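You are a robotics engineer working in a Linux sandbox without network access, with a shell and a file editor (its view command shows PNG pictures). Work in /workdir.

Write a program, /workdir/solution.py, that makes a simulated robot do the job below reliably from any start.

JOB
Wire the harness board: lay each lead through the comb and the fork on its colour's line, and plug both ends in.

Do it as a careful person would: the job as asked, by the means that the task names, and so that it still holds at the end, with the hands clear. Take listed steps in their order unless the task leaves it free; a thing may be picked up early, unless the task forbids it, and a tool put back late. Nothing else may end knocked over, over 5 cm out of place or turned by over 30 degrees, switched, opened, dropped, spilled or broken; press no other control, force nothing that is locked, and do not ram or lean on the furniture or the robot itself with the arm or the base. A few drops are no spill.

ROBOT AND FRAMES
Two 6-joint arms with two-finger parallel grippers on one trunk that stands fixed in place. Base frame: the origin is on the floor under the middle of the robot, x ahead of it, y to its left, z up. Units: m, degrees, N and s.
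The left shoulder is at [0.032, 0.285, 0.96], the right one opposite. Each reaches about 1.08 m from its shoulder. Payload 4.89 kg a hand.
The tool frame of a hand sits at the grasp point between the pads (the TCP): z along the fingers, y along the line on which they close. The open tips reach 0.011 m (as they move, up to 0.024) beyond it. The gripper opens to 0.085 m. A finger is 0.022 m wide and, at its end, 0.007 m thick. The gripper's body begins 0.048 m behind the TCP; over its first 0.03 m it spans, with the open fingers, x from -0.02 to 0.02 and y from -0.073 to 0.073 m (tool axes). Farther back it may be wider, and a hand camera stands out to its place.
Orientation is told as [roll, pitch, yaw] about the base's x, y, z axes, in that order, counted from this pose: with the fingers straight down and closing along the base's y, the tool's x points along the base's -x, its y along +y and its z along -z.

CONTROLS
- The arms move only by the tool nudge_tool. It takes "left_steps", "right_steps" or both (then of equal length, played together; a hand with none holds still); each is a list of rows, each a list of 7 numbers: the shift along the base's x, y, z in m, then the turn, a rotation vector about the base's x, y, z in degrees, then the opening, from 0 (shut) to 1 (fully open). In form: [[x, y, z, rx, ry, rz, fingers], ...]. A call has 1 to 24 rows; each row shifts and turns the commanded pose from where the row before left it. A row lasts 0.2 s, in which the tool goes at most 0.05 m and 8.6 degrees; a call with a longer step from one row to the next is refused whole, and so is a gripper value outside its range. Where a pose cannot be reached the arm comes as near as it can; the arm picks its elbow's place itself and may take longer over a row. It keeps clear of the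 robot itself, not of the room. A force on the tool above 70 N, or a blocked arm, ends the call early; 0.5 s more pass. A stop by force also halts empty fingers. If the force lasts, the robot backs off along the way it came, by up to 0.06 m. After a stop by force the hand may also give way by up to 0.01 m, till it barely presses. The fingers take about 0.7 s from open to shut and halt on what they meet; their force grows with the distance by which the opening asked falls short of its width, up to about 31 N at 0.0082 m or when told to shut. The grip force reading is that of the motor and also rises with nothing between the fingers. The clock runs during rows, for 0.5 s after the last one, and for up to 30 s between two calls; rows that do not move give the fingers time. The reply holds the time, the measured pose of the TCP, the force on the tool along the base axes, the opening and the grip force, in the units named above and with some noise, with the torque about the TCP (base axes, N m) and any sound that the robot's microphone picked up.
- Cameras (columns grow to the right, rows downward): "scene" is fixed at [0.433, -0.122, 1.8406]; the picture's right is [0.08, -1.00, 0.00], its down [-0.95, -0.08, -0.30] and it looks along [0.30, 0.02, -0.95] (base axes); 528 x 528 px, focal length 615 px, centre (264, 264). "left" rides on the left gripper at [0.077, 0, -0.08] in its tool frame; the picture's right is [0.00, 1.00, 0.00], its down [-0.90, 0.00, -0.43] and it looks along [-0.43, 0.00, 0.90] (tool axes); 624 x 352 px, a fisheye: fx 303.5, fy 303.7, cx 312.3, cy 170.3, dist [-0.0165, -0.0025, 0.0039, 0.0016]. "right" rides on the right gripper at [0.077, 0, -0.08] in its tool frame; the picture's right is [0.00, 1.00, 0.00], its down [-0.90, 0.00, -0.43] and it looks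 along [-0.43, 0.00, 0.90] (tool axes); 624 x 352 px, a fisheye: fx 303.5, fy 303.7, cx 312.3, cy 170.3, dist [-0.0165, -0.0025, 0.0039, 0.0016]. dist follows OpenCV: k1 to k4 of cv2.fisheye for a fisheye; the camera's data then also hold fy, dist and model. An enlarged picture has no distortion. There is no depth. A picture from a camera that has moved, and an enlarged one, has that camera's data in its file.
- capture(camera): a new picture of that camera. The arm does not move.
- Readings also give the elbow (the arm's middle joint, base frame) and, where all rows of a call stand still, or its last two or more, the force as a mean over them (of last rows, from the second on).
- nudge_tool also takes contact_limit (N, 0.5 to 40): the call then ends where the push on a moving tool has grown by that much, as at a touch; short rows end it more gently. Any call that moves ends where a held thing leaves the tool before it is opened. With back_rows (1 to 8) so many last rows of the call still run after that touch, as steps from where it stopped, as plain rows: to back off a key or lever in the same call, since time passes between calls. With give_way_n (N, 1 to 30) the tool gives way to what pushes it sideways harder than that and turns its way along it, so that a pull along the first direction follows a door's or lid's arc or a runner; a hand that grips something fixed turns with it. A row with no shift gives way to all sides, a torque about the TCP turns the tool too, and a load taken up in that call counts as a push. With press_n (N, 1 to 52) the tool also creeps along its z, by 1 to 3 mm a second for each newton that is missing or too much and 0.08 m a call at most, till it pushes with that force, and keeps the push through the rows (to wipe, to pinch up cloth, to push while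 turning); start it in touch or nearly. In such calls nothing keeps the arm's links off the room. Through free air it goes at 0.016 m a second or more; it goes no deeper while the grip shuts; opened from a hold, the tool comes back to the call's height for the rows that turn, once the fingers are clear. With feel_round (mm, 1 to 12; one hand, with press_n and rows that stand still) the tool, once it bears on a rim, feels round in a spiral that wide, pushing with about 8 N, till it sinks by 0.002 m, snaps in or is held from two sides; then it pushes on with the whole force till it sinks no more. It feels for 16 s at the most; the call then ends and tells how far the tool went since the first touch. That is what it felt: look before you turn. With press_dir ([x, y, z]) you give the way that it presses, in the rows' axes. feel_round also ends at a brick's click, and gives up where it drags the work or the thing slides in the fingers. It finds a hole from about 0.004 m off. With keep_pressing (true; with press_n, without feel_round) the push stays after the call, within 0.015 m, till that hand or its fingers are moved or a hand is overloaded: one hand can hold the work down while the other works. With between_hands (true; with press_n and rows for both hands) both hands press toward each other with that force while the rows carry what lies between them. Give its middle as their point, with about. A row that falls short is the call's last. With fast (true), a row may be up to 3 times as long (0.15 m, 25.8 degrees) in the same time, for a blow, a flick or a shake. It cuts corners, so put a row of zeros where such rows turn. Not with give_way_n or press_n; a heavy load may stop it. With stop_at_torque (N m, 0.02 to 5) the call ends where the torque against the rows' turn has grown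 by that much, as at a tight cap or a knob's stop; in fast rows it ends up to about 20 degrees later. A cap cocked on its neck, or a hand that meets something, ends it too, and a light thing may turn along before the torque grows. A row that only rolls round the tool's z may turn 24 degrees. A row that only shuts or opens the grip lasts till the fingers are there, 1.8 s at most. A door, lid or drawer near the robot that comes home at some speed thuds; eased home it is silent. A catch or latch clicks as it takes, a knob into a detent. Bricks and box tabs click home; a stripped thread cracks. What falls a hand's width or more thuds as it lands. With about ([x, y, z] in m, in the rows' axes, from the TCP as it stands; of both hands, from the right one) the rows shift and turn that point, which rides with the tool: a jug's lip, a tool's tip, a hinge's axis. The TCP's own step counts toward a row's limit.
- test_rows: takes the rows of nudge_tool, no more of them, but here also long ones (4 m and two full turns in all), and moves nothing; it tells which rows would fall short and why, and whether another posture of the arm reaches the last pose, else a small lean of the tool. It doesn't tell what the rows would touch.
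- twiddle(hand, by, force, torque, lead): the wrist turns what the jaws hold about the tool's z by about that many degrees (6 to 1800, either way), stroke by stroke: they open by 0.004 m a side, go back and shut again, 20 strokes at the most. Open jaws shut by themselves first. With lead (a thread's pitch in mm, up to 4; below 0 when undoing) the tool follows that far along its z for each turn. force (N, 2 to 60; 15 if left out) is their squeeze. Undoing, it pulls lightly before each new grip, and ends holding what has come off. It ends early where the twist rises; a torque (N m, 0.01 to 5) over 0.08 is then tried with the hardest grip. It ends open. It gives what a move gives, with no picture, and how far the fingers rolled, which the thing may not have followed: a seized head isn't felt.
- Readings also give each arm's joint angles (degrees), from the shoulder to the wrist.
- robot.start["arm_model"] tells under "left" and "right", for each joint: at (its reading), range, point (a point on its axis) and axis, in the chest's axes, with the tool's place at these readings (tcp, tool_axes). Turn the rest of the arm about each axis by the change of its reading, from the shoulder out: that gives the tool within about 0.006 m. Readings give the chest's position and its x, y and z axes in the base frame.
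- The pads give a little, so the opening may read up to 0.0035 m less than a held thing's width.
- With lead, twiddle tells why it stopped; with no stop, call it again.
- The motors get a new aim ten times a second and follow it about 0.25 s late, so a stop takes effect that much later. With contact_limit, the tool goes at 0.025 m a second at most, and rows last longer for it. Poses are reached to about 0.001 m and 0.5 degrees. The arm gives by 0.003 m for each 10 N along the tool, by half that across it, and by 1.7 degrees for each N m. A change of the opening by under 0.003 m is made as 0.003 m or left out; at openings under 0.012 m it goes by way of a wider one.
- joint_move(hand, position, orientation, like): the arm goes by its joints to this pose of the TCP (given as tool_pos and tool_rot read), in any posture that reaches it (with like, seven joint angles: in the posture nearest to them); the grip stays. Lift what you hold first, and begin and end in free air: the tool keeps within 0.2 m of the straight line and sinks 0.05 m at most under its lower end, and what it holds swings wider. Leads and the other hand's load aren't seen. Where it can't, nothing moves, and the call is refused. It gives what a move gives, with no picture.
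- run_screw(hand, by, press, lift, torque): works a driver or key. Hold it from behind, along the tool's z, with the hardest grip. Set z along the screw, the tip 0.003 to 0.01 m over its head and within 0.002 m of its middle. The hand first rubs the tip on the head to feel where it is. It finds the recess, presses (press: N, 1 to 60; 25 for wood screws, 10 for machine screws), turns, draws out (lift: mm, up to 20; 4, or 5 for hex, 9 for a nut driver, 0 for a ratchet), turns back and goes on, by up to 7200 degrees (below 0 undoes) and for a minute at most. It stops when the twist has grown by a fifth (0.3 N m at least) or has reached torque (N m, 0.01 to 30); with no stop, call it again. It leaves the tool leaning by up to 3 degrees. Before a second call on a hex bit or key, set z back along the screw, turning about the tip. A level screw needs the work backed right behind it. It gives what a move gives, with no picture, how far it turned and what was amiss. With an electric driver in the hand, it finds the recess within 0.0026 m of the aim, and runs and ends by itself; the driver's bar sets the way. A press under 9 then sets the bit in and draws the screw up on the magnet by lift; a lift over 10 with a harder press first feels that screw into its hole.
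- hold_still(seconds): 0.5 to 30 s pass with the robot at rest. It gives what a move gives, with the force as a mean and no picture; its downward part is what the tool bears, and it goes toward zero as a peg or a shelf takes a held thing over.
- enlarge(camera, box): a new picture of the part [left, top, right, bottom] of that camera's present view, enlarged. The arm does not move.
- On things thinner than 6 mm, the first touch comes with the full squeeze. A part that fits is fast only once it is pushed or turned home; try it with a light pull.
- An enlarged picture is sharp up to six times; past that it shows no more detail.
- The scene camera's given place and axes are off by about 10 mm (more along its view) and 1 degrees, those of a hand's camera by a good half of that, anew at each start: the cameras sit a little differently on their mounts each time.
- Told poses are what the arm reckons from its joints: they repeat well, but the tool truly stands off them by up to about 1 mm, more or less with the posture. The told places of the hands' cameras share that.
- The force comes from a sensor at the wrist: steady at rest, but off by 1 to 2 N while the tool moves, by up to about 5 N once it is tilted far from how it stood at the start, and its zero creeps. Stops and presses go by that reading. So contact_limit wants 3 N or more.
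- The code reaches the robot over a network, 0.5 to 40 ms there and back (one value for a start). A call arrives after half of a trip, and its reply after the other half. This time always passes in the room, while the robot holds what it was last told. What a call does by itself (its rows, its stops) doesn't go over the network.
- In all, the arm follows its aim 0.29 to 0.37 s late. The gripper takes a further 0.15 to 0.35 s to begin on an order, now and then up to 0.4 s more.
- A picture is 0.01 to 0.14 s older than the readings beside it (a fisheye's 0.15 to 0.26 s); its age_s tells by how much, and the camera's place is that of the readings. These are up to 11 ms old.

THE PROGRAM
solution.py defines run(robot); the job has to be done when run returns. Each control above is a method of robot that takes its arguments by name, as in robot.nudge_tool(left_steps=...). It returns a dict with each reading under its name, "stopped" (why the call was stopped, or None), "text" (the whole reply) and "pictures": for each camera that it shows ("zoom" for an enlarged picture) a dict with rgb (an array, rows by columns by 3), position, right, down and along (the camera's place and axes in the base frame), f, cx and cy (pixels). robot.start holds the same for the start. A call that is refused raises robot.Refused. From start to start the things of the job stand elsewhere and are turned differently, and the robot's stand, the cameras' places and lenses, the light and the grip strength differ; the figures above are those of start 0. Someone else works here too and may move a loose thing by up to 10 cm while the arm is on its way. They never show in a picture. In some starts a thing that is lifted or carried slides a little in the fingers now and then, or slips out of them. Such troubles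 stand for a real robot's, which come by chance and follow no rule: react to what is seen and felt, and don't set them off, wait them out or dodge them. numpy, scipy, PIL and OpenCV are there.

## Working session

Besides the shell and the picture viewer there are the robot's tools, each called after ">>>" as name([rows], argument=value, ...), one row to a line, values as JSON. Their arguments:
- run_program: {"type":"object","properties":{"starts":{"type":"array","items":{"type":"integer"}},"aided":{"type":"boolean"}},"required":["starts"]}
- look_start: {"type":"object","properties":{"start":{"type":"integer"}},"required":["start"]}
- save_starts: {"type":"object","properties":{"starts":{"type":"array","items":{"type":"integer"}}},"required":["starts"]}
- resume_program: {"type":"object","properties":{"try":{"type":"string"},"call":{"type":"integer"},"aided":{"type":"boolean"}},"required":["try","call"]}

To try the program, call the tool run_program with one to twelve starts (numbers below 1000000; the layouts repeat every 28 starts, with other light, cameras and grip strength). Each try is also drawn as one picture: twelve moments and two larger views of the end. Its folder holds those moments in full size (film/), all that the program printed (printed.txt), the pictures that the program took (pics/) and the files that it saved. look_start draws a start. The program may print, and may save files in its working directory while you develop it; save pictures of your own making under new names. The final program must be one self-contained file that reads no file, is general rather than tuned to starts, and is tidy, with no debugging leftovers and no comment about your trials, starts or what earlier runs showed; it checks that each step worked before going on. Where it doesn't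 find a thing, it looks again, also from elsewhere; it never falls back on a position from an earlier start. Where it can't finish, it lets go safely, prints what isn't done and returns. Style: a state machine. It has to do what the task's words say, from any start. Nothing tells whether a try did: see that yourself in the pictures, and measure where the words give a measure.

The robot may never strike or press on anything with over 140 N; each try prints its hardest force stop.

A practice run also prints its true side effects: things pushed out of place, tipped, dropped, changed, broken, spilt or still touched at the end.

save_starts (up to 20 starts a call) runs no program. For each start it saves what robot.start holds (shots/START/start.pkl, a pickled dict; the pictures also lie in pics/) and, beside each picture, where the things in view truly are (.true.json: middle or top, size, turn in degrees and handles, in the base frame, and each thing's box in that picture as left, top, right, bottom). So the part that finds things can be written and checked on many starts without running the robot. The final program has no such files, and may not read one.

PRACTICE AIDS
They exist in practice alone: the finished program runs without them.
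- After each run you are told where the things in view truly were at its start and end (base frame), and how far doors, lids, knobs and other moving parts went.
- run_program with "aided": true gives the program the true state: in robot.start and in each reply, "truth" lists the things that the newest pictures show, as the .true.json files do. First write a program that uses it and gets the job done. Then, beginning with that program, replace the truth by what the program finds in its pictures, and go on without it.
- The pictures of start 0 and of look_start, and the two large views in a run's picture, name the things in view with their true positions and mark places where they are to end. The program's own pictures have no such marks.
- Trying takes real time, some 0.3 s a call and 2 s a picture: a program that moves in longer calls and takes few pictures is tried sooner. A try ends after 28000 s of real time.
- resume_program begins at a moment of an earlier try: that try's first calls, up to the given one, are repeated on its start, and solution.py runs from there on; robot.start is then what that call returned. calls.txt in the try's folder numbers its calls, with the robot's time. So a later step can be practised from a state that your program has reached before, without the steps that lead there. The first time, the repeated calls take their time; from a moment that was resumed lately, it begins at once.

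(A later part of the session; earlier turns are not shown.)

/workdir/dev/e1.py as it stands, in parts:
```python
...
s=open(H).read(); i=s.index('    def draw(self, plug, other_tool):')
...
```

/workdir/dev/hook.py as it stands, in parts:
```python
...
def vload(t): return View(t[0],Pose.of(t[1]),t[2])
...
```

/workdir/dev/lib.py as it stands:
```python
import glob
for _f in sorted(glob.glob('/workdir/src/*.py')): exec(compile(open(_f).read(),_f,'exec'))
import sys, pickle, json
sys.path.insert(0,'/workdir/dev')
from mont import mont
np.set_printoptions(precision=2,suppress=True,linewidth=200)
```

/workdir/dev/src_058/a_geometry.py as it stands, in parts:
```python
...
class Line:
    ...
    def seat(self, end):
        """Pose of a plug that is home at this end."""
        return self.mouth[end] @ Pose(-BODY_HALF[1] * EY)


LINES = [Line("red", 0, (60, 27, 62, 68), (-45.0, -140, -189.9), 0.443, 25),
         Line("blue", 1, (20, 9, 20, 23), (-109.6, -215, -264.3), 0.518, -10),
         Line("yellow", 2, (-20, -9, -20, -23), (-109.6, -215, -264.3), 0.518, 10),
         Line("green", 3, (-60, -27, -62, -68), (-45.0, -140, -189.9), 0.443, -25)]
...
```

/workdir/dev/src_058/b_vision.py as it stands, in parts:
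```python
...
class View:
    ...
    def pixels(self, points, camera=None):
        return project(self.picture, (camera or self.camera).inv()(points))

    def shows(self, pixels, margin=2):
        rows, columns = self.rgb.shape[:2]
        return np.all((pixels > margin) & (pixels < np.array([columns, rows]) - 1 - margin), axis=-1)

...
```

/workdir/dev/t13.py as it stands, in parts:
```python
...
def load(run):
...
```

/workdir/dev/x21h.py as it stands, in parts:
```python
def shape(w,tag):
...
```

View /workdir/runs/059_start227/film.png

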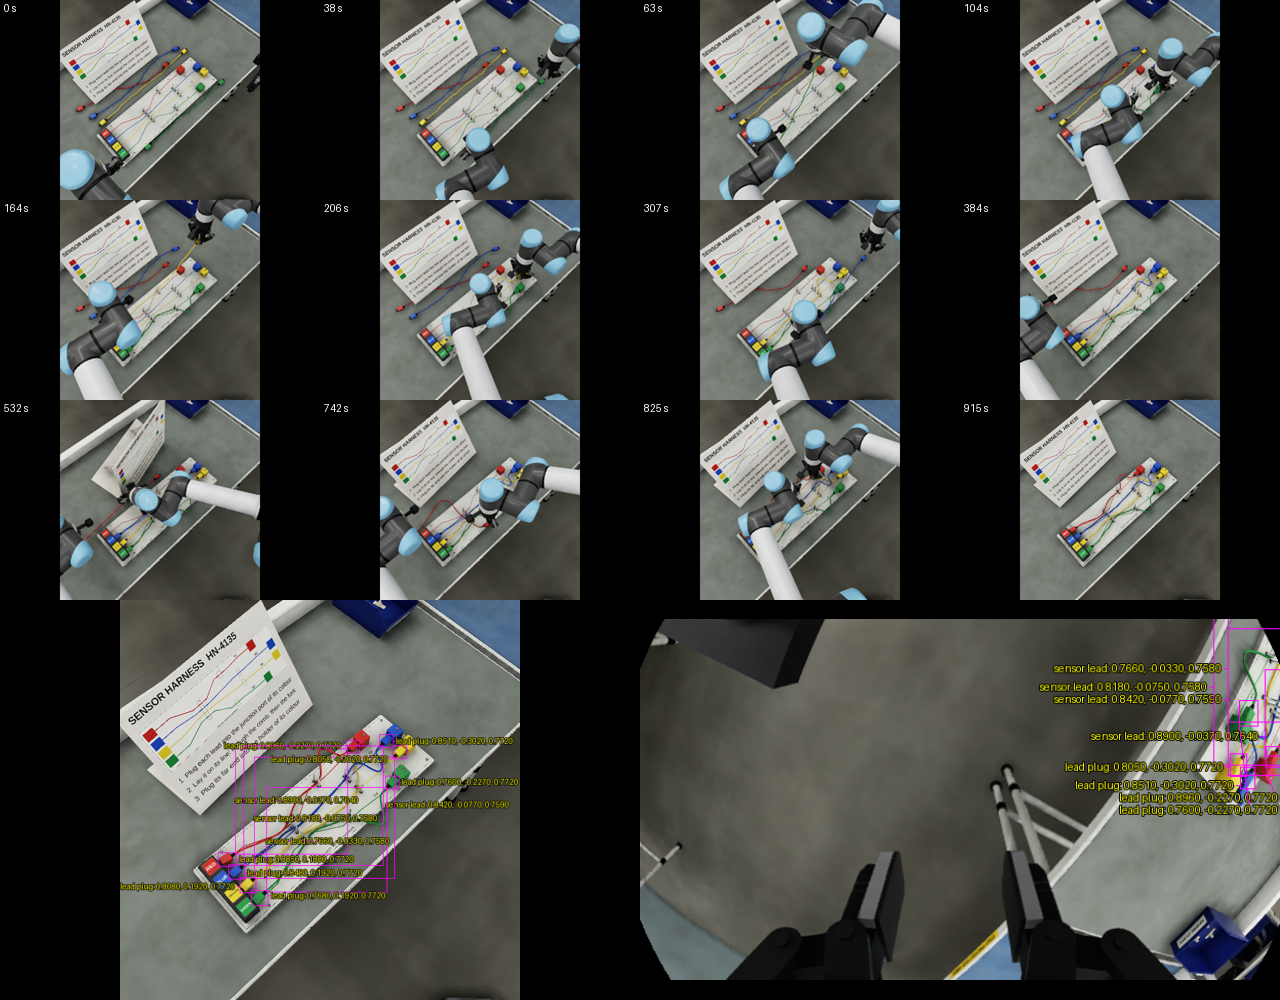

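```bash
cd /workdir; ls runs/059_start227/log | tail -50 | tr '\n' ' '; python3 dev/v.py 059_start227 4 480 497 506 510 524 539 541 555 559 565 579 581 593; cat src/b_vision.py | sed -n 1,260p
```

```text
v470.pkl v471.pkl v472.pkl v473.pkl v474.pkl v476.pkl v477.pkl v487.pkl v488.pkl v493.pkl v494.pkl v497.pkl v504.pkl v506.pkl v508.pkl v510.pkl v512.pkl v514.pkl v516.pkl v518.pkl v520.pkl v522.pkl v524.pkl v529.pkl v539.pkl v541.pkl v543.pkl v545.pkl v547.pkl v552.pkl v555.pkl v557.pkl v559.pkl v561.pkl v563.pkl v565.pkl v570.pkl v579.pkl v581.pkl v583.pkl v584.pkl v585.pkl v586.pkl v587.pkl v588.pkl v589.pkl v590.pkl v591.pkl v593.pkl v595.pkl 

# --------------------------------------------------------------------------
# Pictures
# --------------------------------------------------------------------------

def told_camera(picture):
    axes = np.column_stack([picture["right"], picture["down"], picture["along"]])
    return Pose(picture["position"], Rotation.from_matrix(axes).as_matrix())


def project(picture, local):
    """Pixels of points given in the camera's own axes (pinhole or fisheye)."""
    x, y, z = np.moveaxis(local, -1, 0)
    if picture.get("model") == "fisheye":
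        radius = np.maximum(np.hypot(x, y), 1e-9)
        angle = np.arctan2(radius, z)
        gain = angle * np.polyval([*picture["dist"][::-1], 1.0], angle ** 2) / radius
    else:
        gain = 1.0 / np.maximum(z, 1e-3)
    return np.stack([picture["f"] * x * gain + picture["cx"],
                     picture.get("fy", picture["f"]) * y * gain + picture["cy"]], axis=-1) - 0.5


def sight_line(picture, pixel):
    """The direction, in the camera's own axes, that a pixel looks along."""
    offset = (np.asarray(pixel) + 0.5 - (picture["cx"], picture["cy"])) / picture["f"]
    if picture.get("model") == "fisheye":
        return np.r_[unit(offset) * math.sin(length(offset)), math.cos(length(offset))]
    return np.r_[offset, 1.0]


def sample(image, pixels):
    return cv2.remap(image, pixels[..., 0].astype(np.float32), pixels[..., 1].astype(np.float32),
                     cv2.INTER_LINEAR, borderMode=cv2.BORDER_REPLICATE)


def colour_channels(rgb):
    """How red, blue, yellow, green, white and dark each pixel is."""
    r, g, b = np.moveaxis(rgb.astype(np.float32), -1, 0)
    return np.stack([r - np.maximum(g, b), b - np.maximum(r, g), np.minimum(r, g) - b,
                     g - np.maximum(r, b), rgb.min(axis=-1), 255 - (r + g + b) / 3])


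def colour_masks(rgb):
    """For each of the four colours, the pixels that plainly have it."""
    chroma = colour_channels(rgb)[:4]
    return (chroma > 0.27 * rgb.max(axis=-1) + 6) & (chroma >= chroma.max(axis=0))


def disc(radius):
    size = 2 * max(1, round(radius)) + 1
    return cv2.getStructuringElement(cv2.MORPH_ELLIPSE, (size, size))


def morph(mask, operation, radius):
    return cv2.morphologyEx(mask.astype(np.uint8), operation, disc(radius)) > 0


class View:
    """A picture with its camera's pose, and the corners of its hand's fingers, in the board frame."""

    def __init__(self, picture, camera, fingers=None):
        self.picture, self.camera, self.fingers = picture, camera, fingers
        self.rgb = np.ascontiguousarray(picture["rgb"])
        self.channels = colour_channels(self.rgb)
        self.masks = colour_masks(self.rgb)

    def pixels(self, points, camera=None):
        return project(self.picture, (camera or self.camera).inv()(points))

    def shows(self, pixels, margin=2):
        rows, columns = self.rgb.shape[:2]
        return np.all((pixels > margin) & (pixels < np.array([columns, rows]) - 1 - margin), axis=-1)

    def scale(self, points):
        """Pixels per metre at these points."""
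        return self.picture["f"] / np.linalg.norm(points - self.camera.p, axis=-1)

    def hidden(self):
        """The pixels that the blocks on the board and the camera's own fingers cover."""
        hidden = np.zeros(self.rgb.shape[:2], np.uint8)
        for corners in [box_corners(low - 1.5 * MM, high + 1.5 * MM) for low, high in BLOCKS] + (self.fingers or []):
            if self.camera.inv()(corners)[:, 2].min() > 0.01:
                cv2.fillConvexPoly(hidden, cv2.convexHull(np.round(self.pixels(corners)).astype(np.int32)), 255)
        return hidden

    def on_plane(self, pixel, z):
        """The point at height z that a pixel looks at."""
        ray = self.camera.R @ sight_line(self.picture, pixel)
        return self.camera.p + ray * (z - self.camera.p[2]) / ray[2]

    def blobs(self, channel, radius):
        """Middles and areas of the patches of a colour that hold a disc of this radius."""
        mask = morph(morph(self.masks[channel], cv2.MORPH_CLOSE, radius * 0.8), cv2.MORPH_OPEN, radius)
        _, _, stats, middles = cv2.connectedComponentsWithStats(mask.astype(np.uint8))
        return list(zip(middles[1:], stats[1:, cv2.CC_STAT_AREA]))

    def profiles(self, channel, pixels, normals, offsets):
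        return sample(self.channels[channel], pixels[:, None] + offsets[None, :, None] * normals[:, None])


def stripe_offsets(profiles, offsets, contrast):
    """Middle of the single stripe in each profile, and whether there is one."""
    base = np.maximum(profiles[:, 0], profiles[:, -1])[:, None]
    rise = profiles.max(axis=1, keepdims=True) - base
    weight = np.clip(profiles - base - 0.4 * rise, 0, None)
    single = (np.diff((weight > 0).astype(int), axis=1) == 1).sum(axis=1) == 1
    return weight @ offsets / np.maximum(weight.sum(axis=1), 1e-6), single & (rise[:, 0] > contrast)


def edge_offsets(profiles, offsets, contrast):
    """Where a colour ends for the last time in each profile, and whether it does."""
    profiles = np.maximum(profiles, 0)
    count, size = profiles.shape
    rows = np.arange(count)
    near = max(2, round(3.0 / (offsets[1] - offsets[0])))
    inside = profiles > np.maximum(0.3 * profiles.max(axis=1, keepdims=True), 0.6 * contrast)
    last = size - 1 - np.argmax(inside[:, ::-1], axis=1)
    window = np.clip(last[:, None] + np.arange(-near, near + 1), 0, size - 1)
    fall = np.clip(-np.diff(profiles[rows[:, None], window], axis=1), 0, None)
    weight = np.clip(fall - 0.3 * fall.max(axis=1, keepdims=True), 0, None)
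    middles = (offsets[window[:, 1:]] + offsets[window[:, :-1]]) / 2
    found = inside.any(axis=1) & (last < size - 2) & (fall.sum(axis=1) > 0.6 * contrast)
    return (weight * middles).sum(axis=1) / np.maximum(weight.sum(axis=1), 1e-6), found


def match_marks(view, reach):
    """The board's marks as found within reach of where the view expects them."""
    matches = []
    for marks in MARKS:
        if marks.channel >= WHITE and reach > 2.5 * MM:
            continue
        pixels = view.pixels(marks.points)
        keep = view.shows(pixels, 6) & (unit(view.camera.p - marks.points) @ marks.facing > 0.4)
        if not keep.any():
            continue
        points, pixels = marks.points[keep], pixels[keep]
        tangents = unit(view.pixels(points + MM * marks.tangents[keep]) - pixels)
        normals = np.column_stack([-tangents[:, 1], tangents[:, 0]])
        half = (reach + (marks.width or 0) * 0.8) * view.scale(points).mean() + 2
        offsets = np.arange(-half, half, 0.5)
        profiles = view.profiles(marks.channel, pixels, normals, offsets)
        if marks.width:
            shift, found = stripe_offsets(profiles, offsets, 25 if marks.channel < WHITE else 12)
        else:
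            shift, found = edge_offsets(profiles, offsets, 40)
        matches.append(np.c_[points, pixels + normals * shift[:, None], normals][found])
    return np.concatenate(matches) if matches else np.zeros((0, 7))


def align_view(view, reaches, sigma):
    """Moves the view's camera until the board's marks fit; gives the number that do."""
    start, x, good = view.camera, np.zeros(6), 0
    for reach in reaches:
        found = match_marks(view, reach)
        if len(found) < 12:
            view.camera = start
            return 0
        points, pixels, normals = found[:, :3], found[:, 3:5], found[:, 5:]

        def residuals(six):
            return ((view.pixels(points, start @ Pose.of(six)) - pixels) * normals).sum(axis=1)

        x = robust_fit(residuals, x, sigma, max(0.4, 0.2 * reach * view.scale(points).mean()))
        view.camera = start @ Pose.of(x)
        good = int((np.abs(residuals(x)) < 0.7).sum())
    return good


def block_blobs(view, distance):
    """For each colour, the pixels that may be the middle of its label or holder."""
    scale = view.picture["f"] / distance
    return [[middle for middle, area in view.blobs(line.channel, 7 * MM * scale)
             if (15 * MM * scale) ** 2 < area < (65 * MM * scale) ** 2] for line in LINES]


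def pair_blocks(view, blobs, within):
    """Pairs the labels and holders with the nearest blobs of their colour."""
    pairs = []
    for line, middles in zip(LINES, blobs):
        for point in (line.label, line.holder):
            misses = [length(middle - view.pixels(point)) / view.scale(point) for middle in middles]
            if misses and min(misses) < within:
                pairs.append((point, middles[int(np.argmin(misses))]))
    return pairs


def align_to_blocks(view, pairs, sigma):
    start = view.camera
    points, pixels = map(np.array, zip(*pairs))
    x = np.zeros(6)
    for scale in (20 * MM, 4 * MM):
        x = robust_fit(lambda six: (view.pixels(points, start @ Pose.of(six)) - pixels).ravel(),
                       x, sigma, scale * view.scale(points).mean())
    view.camera = start @ Pose.of(x)


def acquire(view, distance):
    """Aligns a view whose camera pose is only roughly known; gives the number of marks that fit."""
    pairs = pair_blocks(view, block_blobs(view, distance), 70 * MM)
    if len(pairs) < 3:
        return 0
    sigma = spread(0.03, 1.5)
    align_to_blocks(view, pairs, sigma)
    return align_view(view, mm(7, 5, 3, 2, 1.2, 0.8), sigma)


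def board_guesses(picture, distance):
    """Poses of the level board (base frame) that fit the coloured blocks in a picture, the likeliest first.

    The wiring chart shows the same pattern smaller, which makes it seem to lie far below any bench.
    """
    told = told_camera(picture)
    view = View(picture, told)
    blobs = block_blobs(view, distance)
    guesses = []
    for line in LINES:
        model = line.label - line.holder
        for label, holder in itertools.permutations(blobs[line.channel], 2):
            view.camera = told
            a, b = (view.on_plane(pixel, told.p[2] - 1.0) for pixel in (label, holder))
            R = turn((bearing(a - b) - bearing(model)) * EZ)
            rough = Pose(told.p + (a - told.p) * length(model[:2]) / length(a - b) - R @ line.label, R)
            view.camera = rough.inv() @ told
            pairs = pair_blocks(view, blobs, 25 * MM) if BENCH_HEIGHTS[0] < rough.p[2] < BENCH_HEIGHTS[1] else []
            if len(pairs) < 6:
                continue
            points, pixels = map(np.array, zip(*pairs))

            def residuals(six):
                return (view.pixels(Pose.of(six)(points)) - pixels).ravel()

            x = robust_fit(residuals, np.zeros(6), spread(0.05, (0.001, 0.001, 5)), 2.0)
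            guesses.append((np.sum(1 / (1 + (residuals(x) / 3) ** 2)), rough @ Pose.of(x)))
    return [board for _, board in sorted(guesses, key=lambda guess: -guess[0])]


def solve_mounts(board, shots):
    """The board's pose and each hand camera's error on its mount.

    A shot is (hand, told camera pose in the base frame, true one in the board frame).
    """
    hands = sorted({hand for hand, _, _ in shots})

    def unpack(x):
        return (board @ Pose.of(np.r_[x[:3], 0, 0, x[3]]),
                {hand: Pose.of(x[4 + 6 * i:10 + 6 * i]) for i, hand in enumerate(hands)})

    def residuals(x):
        moved, mounts = unpack(x)
        return np.concatenate([((moved @ true).inv() @ told @ mounts[hand]).six() / spread(0.4 * MM, 0.08)
                               for hand, told, true in shots])

    sigma = np.r_[0.03, 0.03, 0.03, 2.0, np.tile(spread((0.008, 0.008, 0.016), 0.7), len(hands))]
    x = np.zeros(len(sigma))
    fit = least_squares(lambda u: np.r_[residuals(u * sigma), u], x)
    return (*unpack(fit.x * sigma), float(np.abs(residuals(fit.x * sigma)).max()))
```

View /workdir/view/a.png

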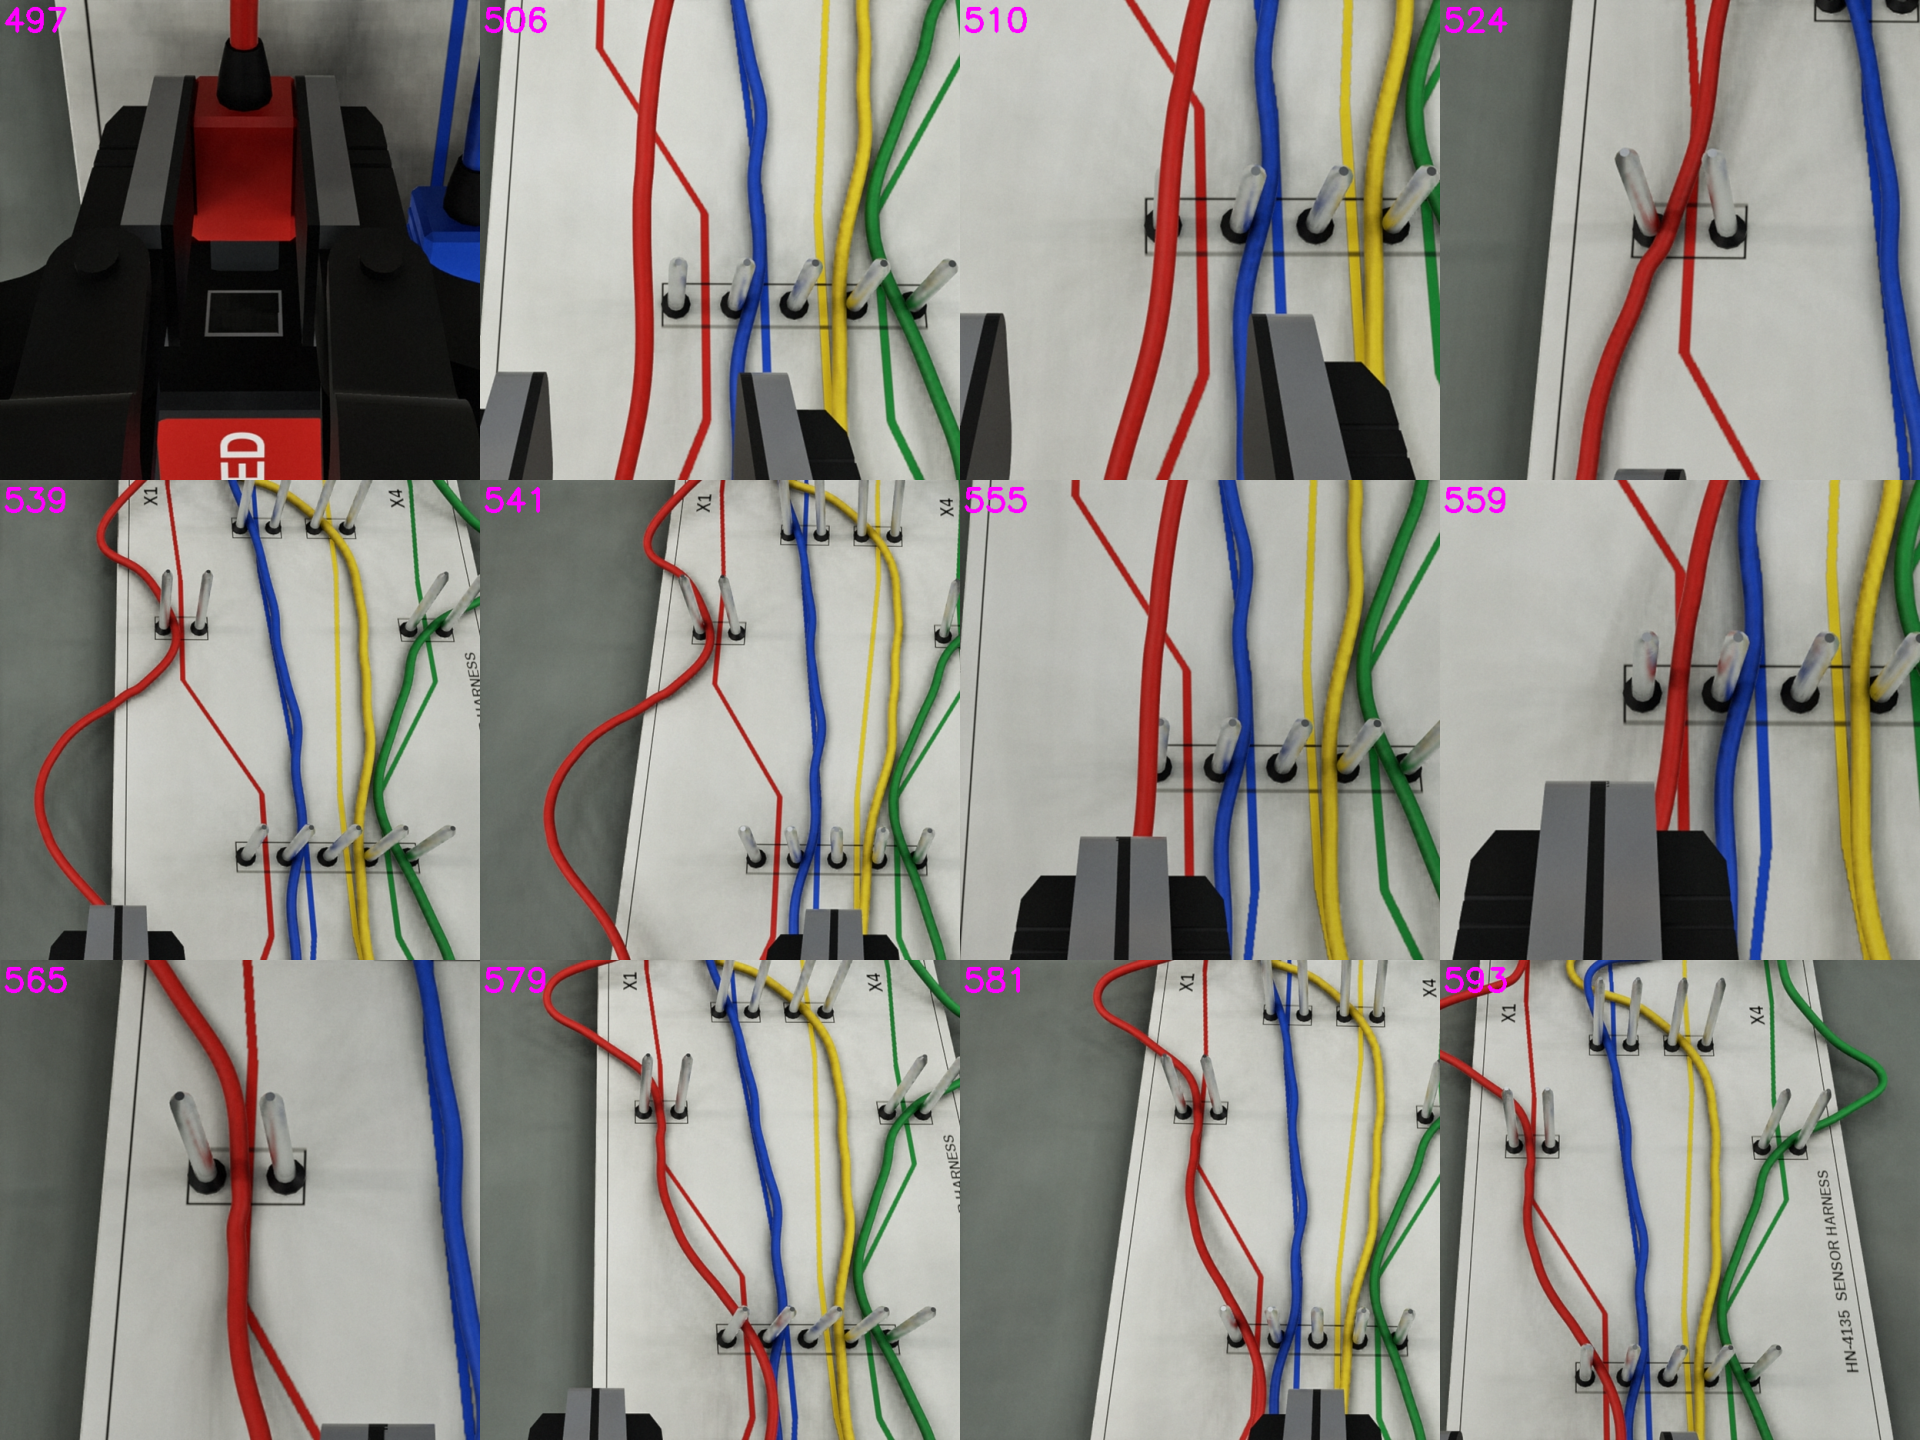

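```bash
cd /workdir; sed -n 260,500p src/b_vision.py; grep -n "pop" runs/059_start227/calls.txt | head; sed -n 545,570p runs/059_start227/calls.txt | cut -c1-250
```

```text
# --------------------------------------------------------------------------
# Plugs
# --------------------------------------------------------------------------

def ring(y, radius):
    angles = np.radians(np.arange(0, 360, 20))
    return np.column_stack([radius * np.cos(angles), np.full(len(angles), y), radius * np.sin(angles)])


NOSE_CORNERS = box_corners(mm(-6, 13, -4), mm(6, 22.5, 4))
BOOT_CORNERS = np.vstack([ring(y * MM, radius * MM) for y, radius in ((-13, 4.45), (-17, 4.15), (-23, 3.0))])
CORD_STUB = np.vstack([ring(y * MM, 2.15 * MM) for y in (-23, -40)])


def silhouette(view, plug, corners):
    """Points on a convex part's silhouette (plug frame) and their outward normals in the picture."""
    pixels = view.pixels(plug(corners))
    hull = ConvexHull(pixels).vertices
    spacing = max(2.5, 0.4 * MM * view.scale(plug.p))
    points, normals = [], []
    for i, j in zip(hull, np.roll(hull, -1)):
        edge = pixels[j] - pixels[i]
        count = max(1, round(length(edge) / spacing))
        points.append(corners[i] + np.outer((np.arange(count) + 0.5) / count, corners[j] - corners[i]))
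        normals.append(np.tile(unit(np.array([edge[1], -edge[0]])), (count, 1)))
    return np.vstack(points), np.vstack(normals)


def depth_inside(view, plug, corners, points):
    """How far (m) the points appear inside a convex part's silhouette."""
    planes = ConvexHull(view.pixels(plug(corners))).equations
    return -(view.pixels(plug(points)) @ planes[:, :2].T + planes[:, 2]).max(axis=1) / view.scale(plug.p)


def behind_pads(points, eye):
    """Which of these points on a gripped plug the pads hide from the eye, or nearly do (tool frame)."""
    sights = points[:, None] + unit(eye - points)[:, None] * mm(*range(0, 44, 2))[:, None]
    x, y, z = np.moveaxis(sights, -1, 0)
    return np.any((np.abs(x) < FINGER_WIDTH / 2 + MM) & (np.abs(y) > BODY_HALF[0] - 2 * MM) & (z < FINGERTIP), axis=1)


def colour_outline(view, plug, tool):
    """Where the plug's colour ends in this view, which may be that of a tool that grips it."""
    points, normals = silhouette(view, plug, BODY_CORNERS)
    keep = np.ones(len(points), bool)
    toward_nose = unit(plug.inv()(view.camera.p))[1]
    parts = []
    if abs(toward_nose) > 0.15:
        near = NOSE_CORNERS if toward_nose > 0 else BOOT_CORNERS
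        keep &= depth_inside(view, plug, near, points) < -0.8 * MM
        edge, outward = silhouette(view, plug, near)
        over_body = depth_inside(view, plug, BODY_CORNERS, edge) > 0.8 * MM
        parts.append((edge[over_body], -outward[over_body]))
    if toward_nose < -0.15:
        edge, outward = silhouette(view, plug, CORD_STUB)
        over_boot = (edge[:, 1] > -23.1 * MM) & (np.abs(edge[:, 0]) < 1.5 * MM)
        parts.append((edge[over_boot], outward[over_boot]))
    points, normals = map(np.vstack, zip((points[keep], normals[keep]), *parts))
    shown = view.shows(view.pixels(plug(points)), 4)
    if tool is not None:
        shown &= ~behind_pads(tool.inv()(plug(points)), tool.inv()(view.camera.p))
    return points[shown], normals[shown]


def fit_plug(view, channel, start, sigma, reaches, tool=None):
    """The plug's pose fitted to the outline of its colour, and the share of the outline that fits."""
    x, share = np.zeros(6), 0.0
    scale = view.scale(start.p)
    for reach in reaches:
        plug = start @ Pose.of(x)
        points, normals = colour_outline(view, plug, tool)
        if len(points) < 12:
            return start, 0.0
        pixels = view.pixels(plug(points))
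        offsets = np.arange(-reach * scale - 3, reach * scale + 3, 0.5)
        shift, found = edge_offsets(view.profiles(channel, pixels, normals, offsets), offsets, 18)
        if found.sum() < 12:
            return start, 0.0
        edge = pixels + normals * shift[:, None]

        def residuals(six):
            return ((view.pixels((start @ Pose.of(six))(points)) - edge) * normals).sum(axis=1)[found]

        x = robust_fit(residuals, x, sigma, max(1.0, 0.25 * reach * scale))
        share = float((np.abs(residuals(x)) < max(1.0, 0.3 * MM * scale)).sum() / len(points))
    return start @ Pose.of(x), share


def best_plug_fit(view, channel, starts, sigma, tool=None):
    """The best of the fits from several starts; it stops at one that fits well."""
    best = (starts[0], 0.0)
    for start in starts:
        best = max(best, fit_plug(view, channel, start, sigma, mm(3, 2, 1, 0.5, 0.35), tool), key=lambda fit: fit[1])
        if best[1] > 0.88:
            break
    return best


# --------------------------------------------------------------------------
# The bench seen from above
# --------------------------------------------------------------------------

def ground_z(points):
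    """Height of the board or the table under these points."""
    return np.where(np.all(np.abs(points[..., :2]) < BOARD_HALF, axis=-1), 0.0, TABLE_Z)


class Plan:
    """Views redrawn as seen from above, at a height over the board and the table."""

    def __init__(self, views, low, high, height, cell=MM):
        self.low, self.cell = np.array(low[:2]), cell
        x, y = np.meshgrid(np.arange(low[0], high[0], cell), np.arange(low[1], high[1], cell), indexing="ij")
        self.points = np.dstack([x, y, np.zeros_like(x)])
        self.points[..., 2] = ground_z(self.points) + height
        self.seen = np.zeros(x.shape, bool)
        self.rgb = np.zeros(x.shape + (3,), np.uint8)
        for view in views:
            pixels = view.pixels(self.points)
            new = view.shows(pixels) & (sample(view.hidden(), pixels) == 0) & ~self.seen
            self.rgb[new] = sample(view.rgb, pixels)[new]
            self.seen |= new
        self.masks = colour_masks(self.rgb)
        self.light = self.rgb.max(axis=-1).astype(np.float32)

    def cells(self, points):
        """Column and row of these points."""
        return (np.asarray(points)[..., 1::-1] - self.low[::-1]) / self.cell

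    def at(self, image, points):
        return sample(np.asarray(image, np.float32), self.cells(points))

    def plugs(self, channel):
        """(score, pose) of every patch of this colour with a dark nose and boot, best first."""
        solid = morph(self.masks[channel], cv2.MORPH_OPEN, 5 * MM / self.cell)
        count, labels = cv2.connectedComponents(solid.astype(np.uint8))
        headings = np.arange(0, 360, 3)
        ahead = np.array([turn(heading * EZ)[:, 0] for heading in headings])[:, None]
        aside = np.cross(ahead, EZ)
        colourless = self.seen & ~self.masks.any(axis=0)
        coloured = self.masks[channel].astype(np.float32)
        found = []
        for label in range(1, count):
            patch = self.points[labels == label]
            if not 150 < len(patch) * (self.cell / MM) ** 2 < 1300:
                continue
            middle = patch.mean(axis=0)

            def mean(image, ys, xs):
                x, y = np.array(list(itertools.product(xs, ys))).T[..., None] * MM
                return self.at(image, middle + x * aside + y * ahead).mean(axis=1)

            around = max(np.percentile(mean(self.light, [36, 42], [0]), 60), 40.0)
            dark = np.clip(1.7 - 2 * self.light / around, 0, 1) * colourless + 0.3 * ~self.seen
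            nose, boot = mean(dark, [16, 18, 20], [-3, 0, 3]), mean(dark, [-16, -18, -20], [-1, 1])
            score = (nose + boot + np.minimum(nose, boot) + mean(coloured, [-26, -28, -30], [-1, 0, 1])
                     - mean(coloured, [18, 22, 26], [-1, 0, 1]))
            best = int(np.argmax(ndimage.gaussian_filter1d(score, 1.5, mode="wrap")))
            if score[best] > 1.2:
                found.append((float(score[best]), flat_plug(middle, headings[best])))
        return sorted(found, key=lambda entry: -entry[0])

    def trace(self, channel, a, b):
        """The way from a to b that keeps best to this colour, as points."""
        stride = 2
        cost = np.select([self.masks[channel], ~self.seen, self.masks.any(axis=0)], [1.0, 2.5, 5.0], 10.0)
        cost, points = cost[::stride, ::stride], self.points[::stride, ::stride].reshape(-1, 3)
        index = np.arange(cost.size).reshape(cost.shape)
        inner = index[1:-1, 1:-1].ravel()
        steps = [(inner + row * cost.shape[1] + column, math.hypot(row, column))
                 for row, column in ((0, 1), (1, -1), (1, 0), (1, 1))]
        weights = np.concatenate([(cost.flat[inner] + cost.flat[outer]) * span for outer, span in steps])
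        graph = sparse.csr_matrix((weights, (np.tile(inner, 4), np.concatenate([outer for outer, _ in steps]))),
                                  shape=(cost.size, cost.size))
        first, last = (inner[np.argmin(np.linalg.norm(level(points[inner] - end), axis=1))] for end in (a, b))
        before = dijkstra(graph, directed=False, indices=first, return_predecessors=True)[1]
        way = [last]
        while way[-1] != first:
            way.append(before[way[-1]])
        return points[way]


def locate_plug(view, channel, guess):
    """The pose of the plug near the guess, however it lies, or None."""
    plan = Plan([view], guess.p - 0.06, guess.p + 0.06, BODY_HALF[2], 0.5 * MM)
    patches = sorted((pose for _, pose in plan.plugs(channel)), key=lambda pose: length(pose.p - guess.p))
    starts = [rough @ Pose(mm(0, 0, rise), turn([pitch, roll, 0])) for rough in patches[:1] + [guess]
              for pitch, roll, rise in ((0, 0, 0), (0, 90, 2), (0, 25, 3), (0, -25, 3), (15, 0, 4), (-15, 0, 4))]
    plug, share = best_plug_fit(view, channel, starts, spread(mm(5, 5, 2), (6, 8, 10)))
    if plug.R[2, 2] < 0:
        plug = plug @ Pose(R=turn(180 * EY))
    return plug if share > 0.65 else None


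def shows_seated(views, line, end):
    """Whether the views show this socket's plug, with its dark boot where it is when pushed home."""
    seat = line.seat(end)
    body = seat(np.array(list(itertools.product(mm(-4, 0, 4), mm(-9, -6, -3), BODY_HALF[2:]))))
    boot = seat(np.array([mm(0, y, 3.5) for y in (-18, -19, -20)]))
    view = min(views, key=lambda view: np.abs(view.pixels(seat.p) / view.rgb.shape[1::-1] - 0.5).max())
    if not view.shows(view.pixels(boot)).all():
        return True
    on_body, on_boot = (sample(view.channels[line.channel], view.pixels(points)[None]).mean() for points in (body, boot))
    coloured = sample(view.masks[line.channel].astype(np.float32), view.pixels(body)[None]).mean()
    return coloured > 0.5 and on_boot < 0.4 * on_body


def sticks_in(view, line, end):
    """Whether a close view shows a plug with its nose in this socket."""
    seat = line.seat(end)
    starts = [seat @ Pose(-out * EY) for out in mm(0, 4, 8)]
    plug, share = best_plug_fit(view, line.channel, starts, spread(mm(1, 3, 1), 4))
    aside, ahead, over = seat.inv()(plug.p)
    return share > 0.5 and math.hypot(aside, over) < 4 * MM and ahead > -10 * MM


def cord_offset(view, channel, gate, height):
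    """How far along x from the gate's middle the cord seems to pass at this height, or None.

    The printed line has the cord's colour but is too thin to hold the disc.
    """
    plan = Plan([view], gate - mm(60, 10, 0), gate + mm(60, 10, 0), height, 0.2 * MM)
    radius = 1.5 * MM * (1 - height / view.camera.p[2])
    cord = morph(morph(plan.masks[channel], cv2.MORPH_CLOSE, 3), cv2.MORPH_OPEN, radius / plan.cell)
    labels, count = ndimage.label(cord[:, cord.shape[1] // 2])
    offsets = [plan.points[labels == label, 0, 0].mean() - gate[0] for label in range(1, count + 1)]
    return min(offsets, key=abs, default=None)


def lies_in(a, b, channel, gate, top):
    """Whether two views from places side by side show the cord between the gate's pins, below the top."""
    height, baseline = CORD_RADIUS, a.camera.p[0] - b.camera.p[0]
    for _ in range(2):
        offsets = [cord_offset(view, channel, gate, height) for view in (a, b)]
        if None in offsets or abs(baseline) < 70 * MM:
            return False
        share = baseline / (baseline - offsets[0] + offsets[1])
        cord = a.camera.p + share * (gate + (offsets[0], 0.0, height) - a.camera.p)
        height = np.clip(cord[2], 0.0, PIN_HEIGHT)
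    return abs(cord[0] - gate[0]) < SLOT_PITCH / 2 and abs(cord[2]) < top
545 845.7 s enlarge
546 847.7 s nudge_tool
547 847.7 s enlarge
548 849.9 s nudge_tool
549 851.7 s nudge_tool
550 853.0 s nudge_tool
551 856.0 s nudge_tool
552 856.0 s enlarge
553 857.7 s nudge_tool
554 860.3 s nudge_tool
555 860.4 s enlarge
556 861.8 s nudge_tool
557 861.9 s enlarge
558 864.5 s nudge_tool
559 864.5 s enlarge
560 867.4 s nudge_tool
561 867.5 s enlarge
562 868.7 s nudge_tool
563 868.8 s enlarge
564 870.8 s nudge_tool
565 870.9 s enlarge
566 874.5 s nudge_tool
567 879.0 s nudge_tool
568 884.4 s nudge_tool
569 885.2 s nudge_tool
570 885.2 s enlarge
```

```bash
cd /workdir; cat > dev/t70.py <<'E'
exec(open('/workdir/dev/t15.py').read())
import sys
ims=[]
for n in range(583,592):
    name,v,tools=_pk.load(open('/workdir/runs/059_start227/log/v%03d.pkl'%n,'rb'))
    v=vload(v)
    p=v.pixels(LINES[0].seat('junction').p)
    if v.shows(p[None],40)[0]:
        x,y=p.astype(int); ims.append(cv2.resize(v.rgb[max(0,y-80):y+80,max(0,x-80):x+80],(640,640),interpolation=cv2.INTER_CUBIC)); _print(n,p,v.rgb.shape)
for f in ('10_825s','11_915s'):
    im=cv2.imread('/workdir/runs/059_start227/film/%s.png'%f)[...,::-1]; _print(im.shape)
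    h,w=im.shape[:2]
    ims.append(cv2.resize(im[int(h*.58):int(h*.83),int(w*.17):int(w*.42)],(640,640),interpolation=cv2.INTER_CUBIC))
cv2.imwrite('/workdir/view/a.png',np.hstack(ims)[...,::-1])
E
python3 dev/t70.py; cat dev/t15.py
```

```text
import sys; sys.path.insert(0,'/workdir/dev')
from lib import *
class _R:
    class Refused(Exception): pass
def state(run,n):
    src=open('/workdir/dev/hook.py').read()
    g=dict(globals()); import pickle as _pk; g['_pk']=_pk
    exec(src[src.index('def vdump'):src.index('_enl=')]+'_Bench=Bench.__init__\n'+src[src.index('def _dec'):src.index('RIGKEYS=')],g)
    name,st,rg,sf=_pk.load(open('/workdir/runs/%s/log/s%03d.pkl'%(run,n),'rb'))
    r=_R(); r.start=_pk.load(open('/workdir/runs/%s/log/start.pkl'%run if not __import__('os').path.exists(sf) else sf,'rb'))
    w=Wiring(r); w.__dict__.update(g['_dec'](st)); w.rig.__dict__.update(g['_dec'](rg)); return w
def show(relief,pts=None,name='/workdir/view/a.png',box=None,scale=1):
    h=np.clip((relief.height+0.012)/0.06,0,1); img=cv2.applyColorMap((h*255).astype(np.uint8),cv2.COLORMAP_VIRIDIS)
    img=(0.6*img+0.4*relief.plan.rgb[...,::-1]).astype(np.uint8)
    img=cv2.resize(img,None,fx=scale,fy=scale,interpolation=cv2.INTER_NEAREST)
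    if pts is not None:
        bad=pts[:,2]-relief._under(relief.height,pts)<0.3*MM
        for (u,v),b,z in zip(relief.plan.cells(pts),bad,pts[:,2]):
            if z<0.04: cv2.circle(img,(int((u+.5)*scale),int((v+.5)*scale)),1,(0,0,255) if b else (255,255,255),-1)
    if box is not None:
        c=(relief.plan.cells(np.array([box]))[0]*scale).astype(int); img=img[max(0,c[1]-300):c[1]+300,max(0,c[0]-400):c[0]+400]
    cv2.imwrite(name,img)Traceback (most recent call last):
  File "/workdir/dev/t70.py", line 5, in <module>
    name,v,tools=_pk.load(open('/workdir/runs/059_start227/log/v%03d.pkl'%n,'rb'))
                 ^^^
NameError: name '_pk' is not defined
```

View /workdir/view/a.png

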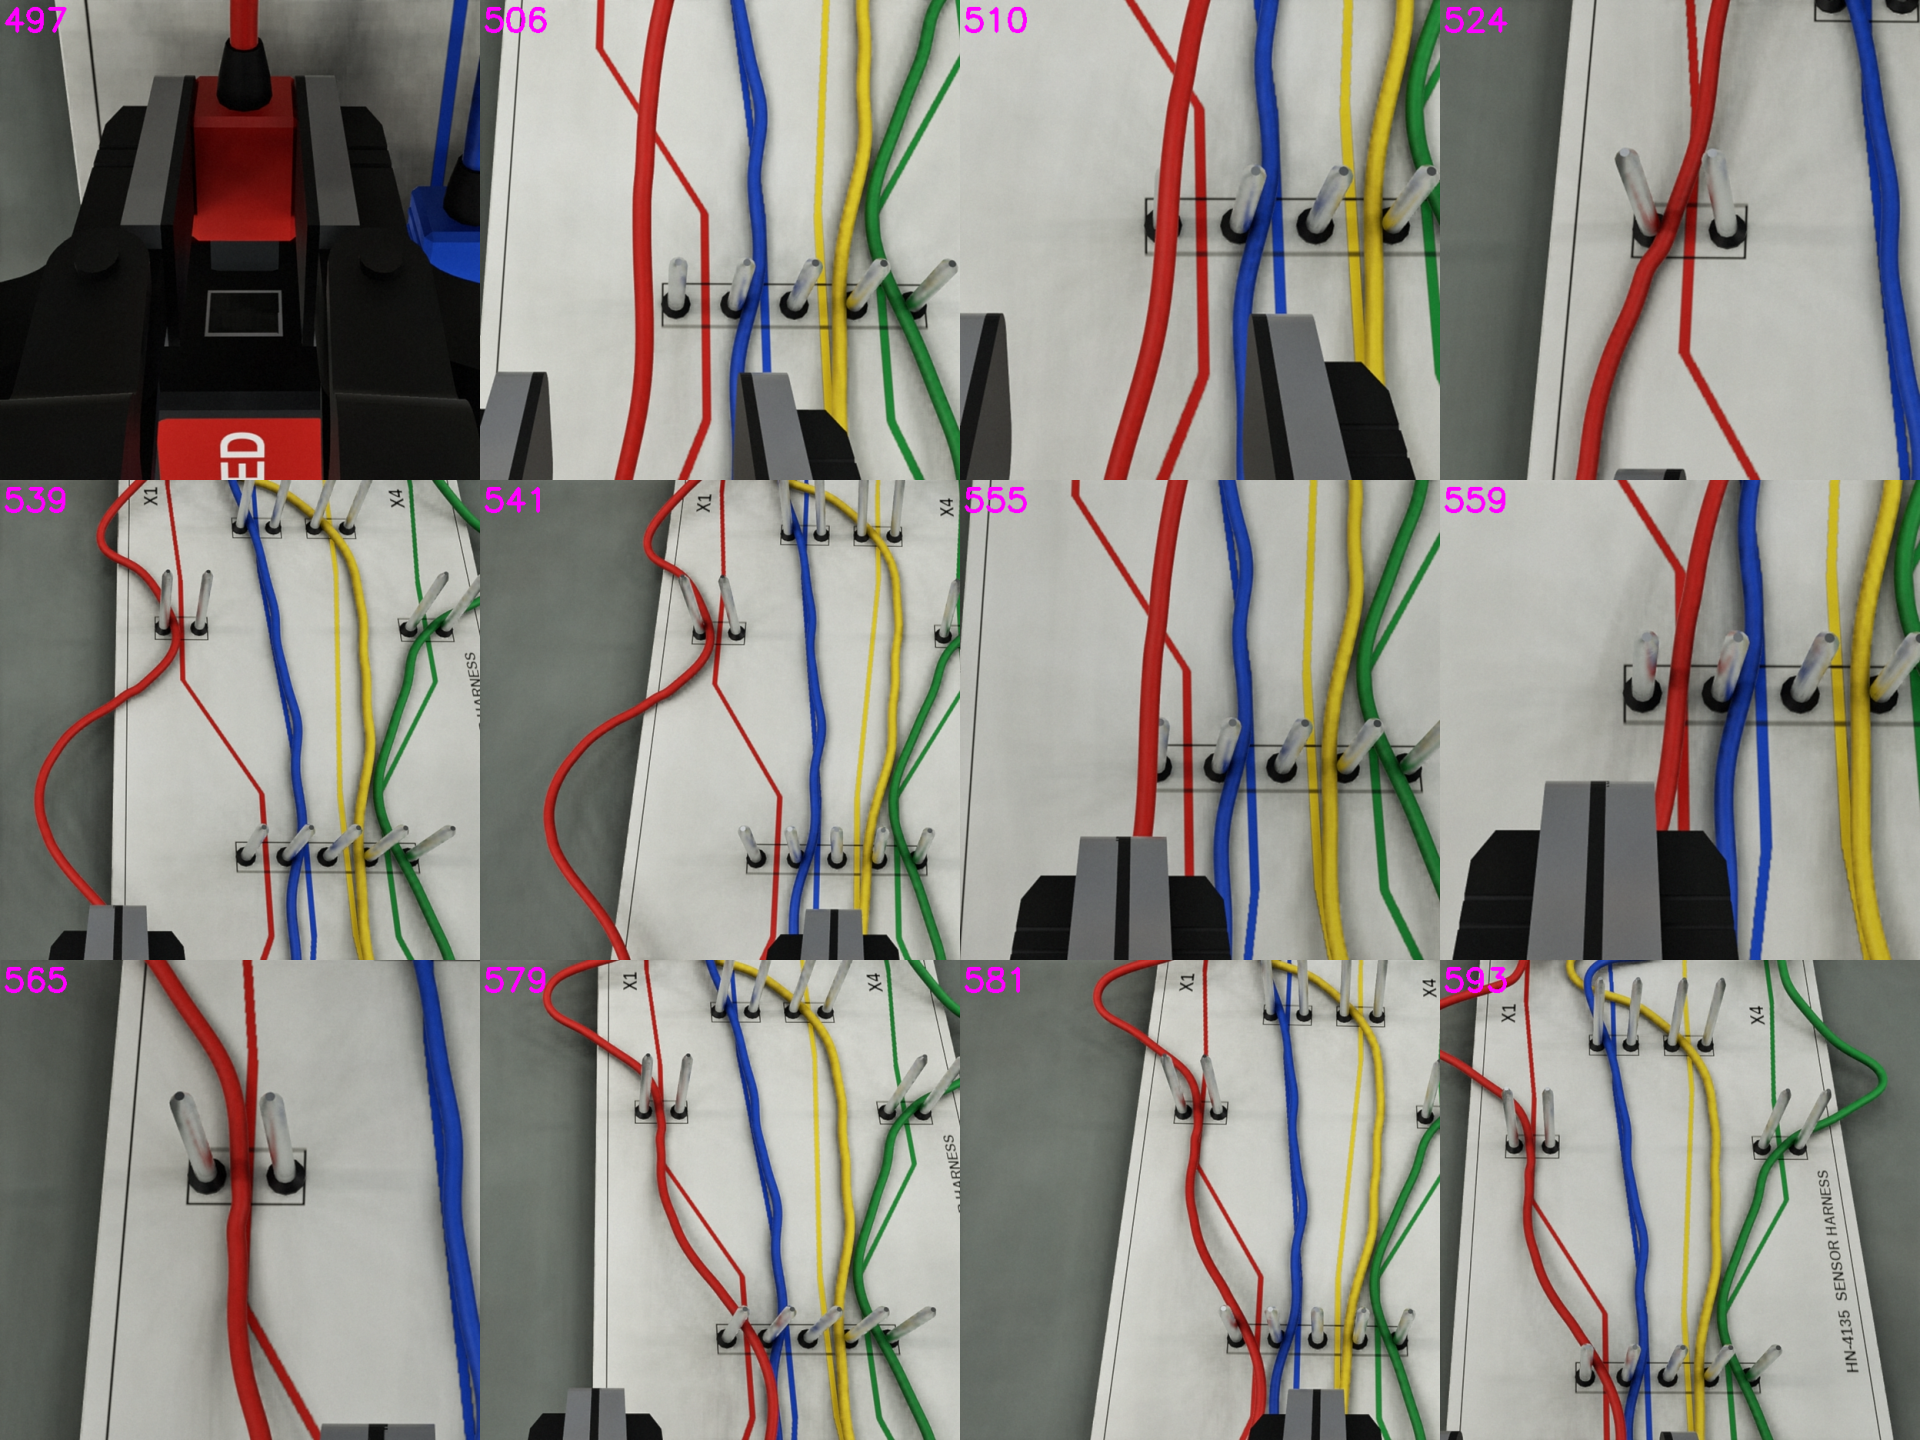

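```bash
cd /workdir; sed -i 's/^import sys$/import sys, pickle as _pk\n_print=print\ndef vload(t): return View(t[0],Pose.of(t[1]),t[2])/' dev/t70.py; python3 dev/t70.py
```

```text
584 [341.87 457.43] (528, 528, 3)
585 [343.46  61.75] (528, 528, 3)
(400, 640, 3)
(400, 640, 3)
```

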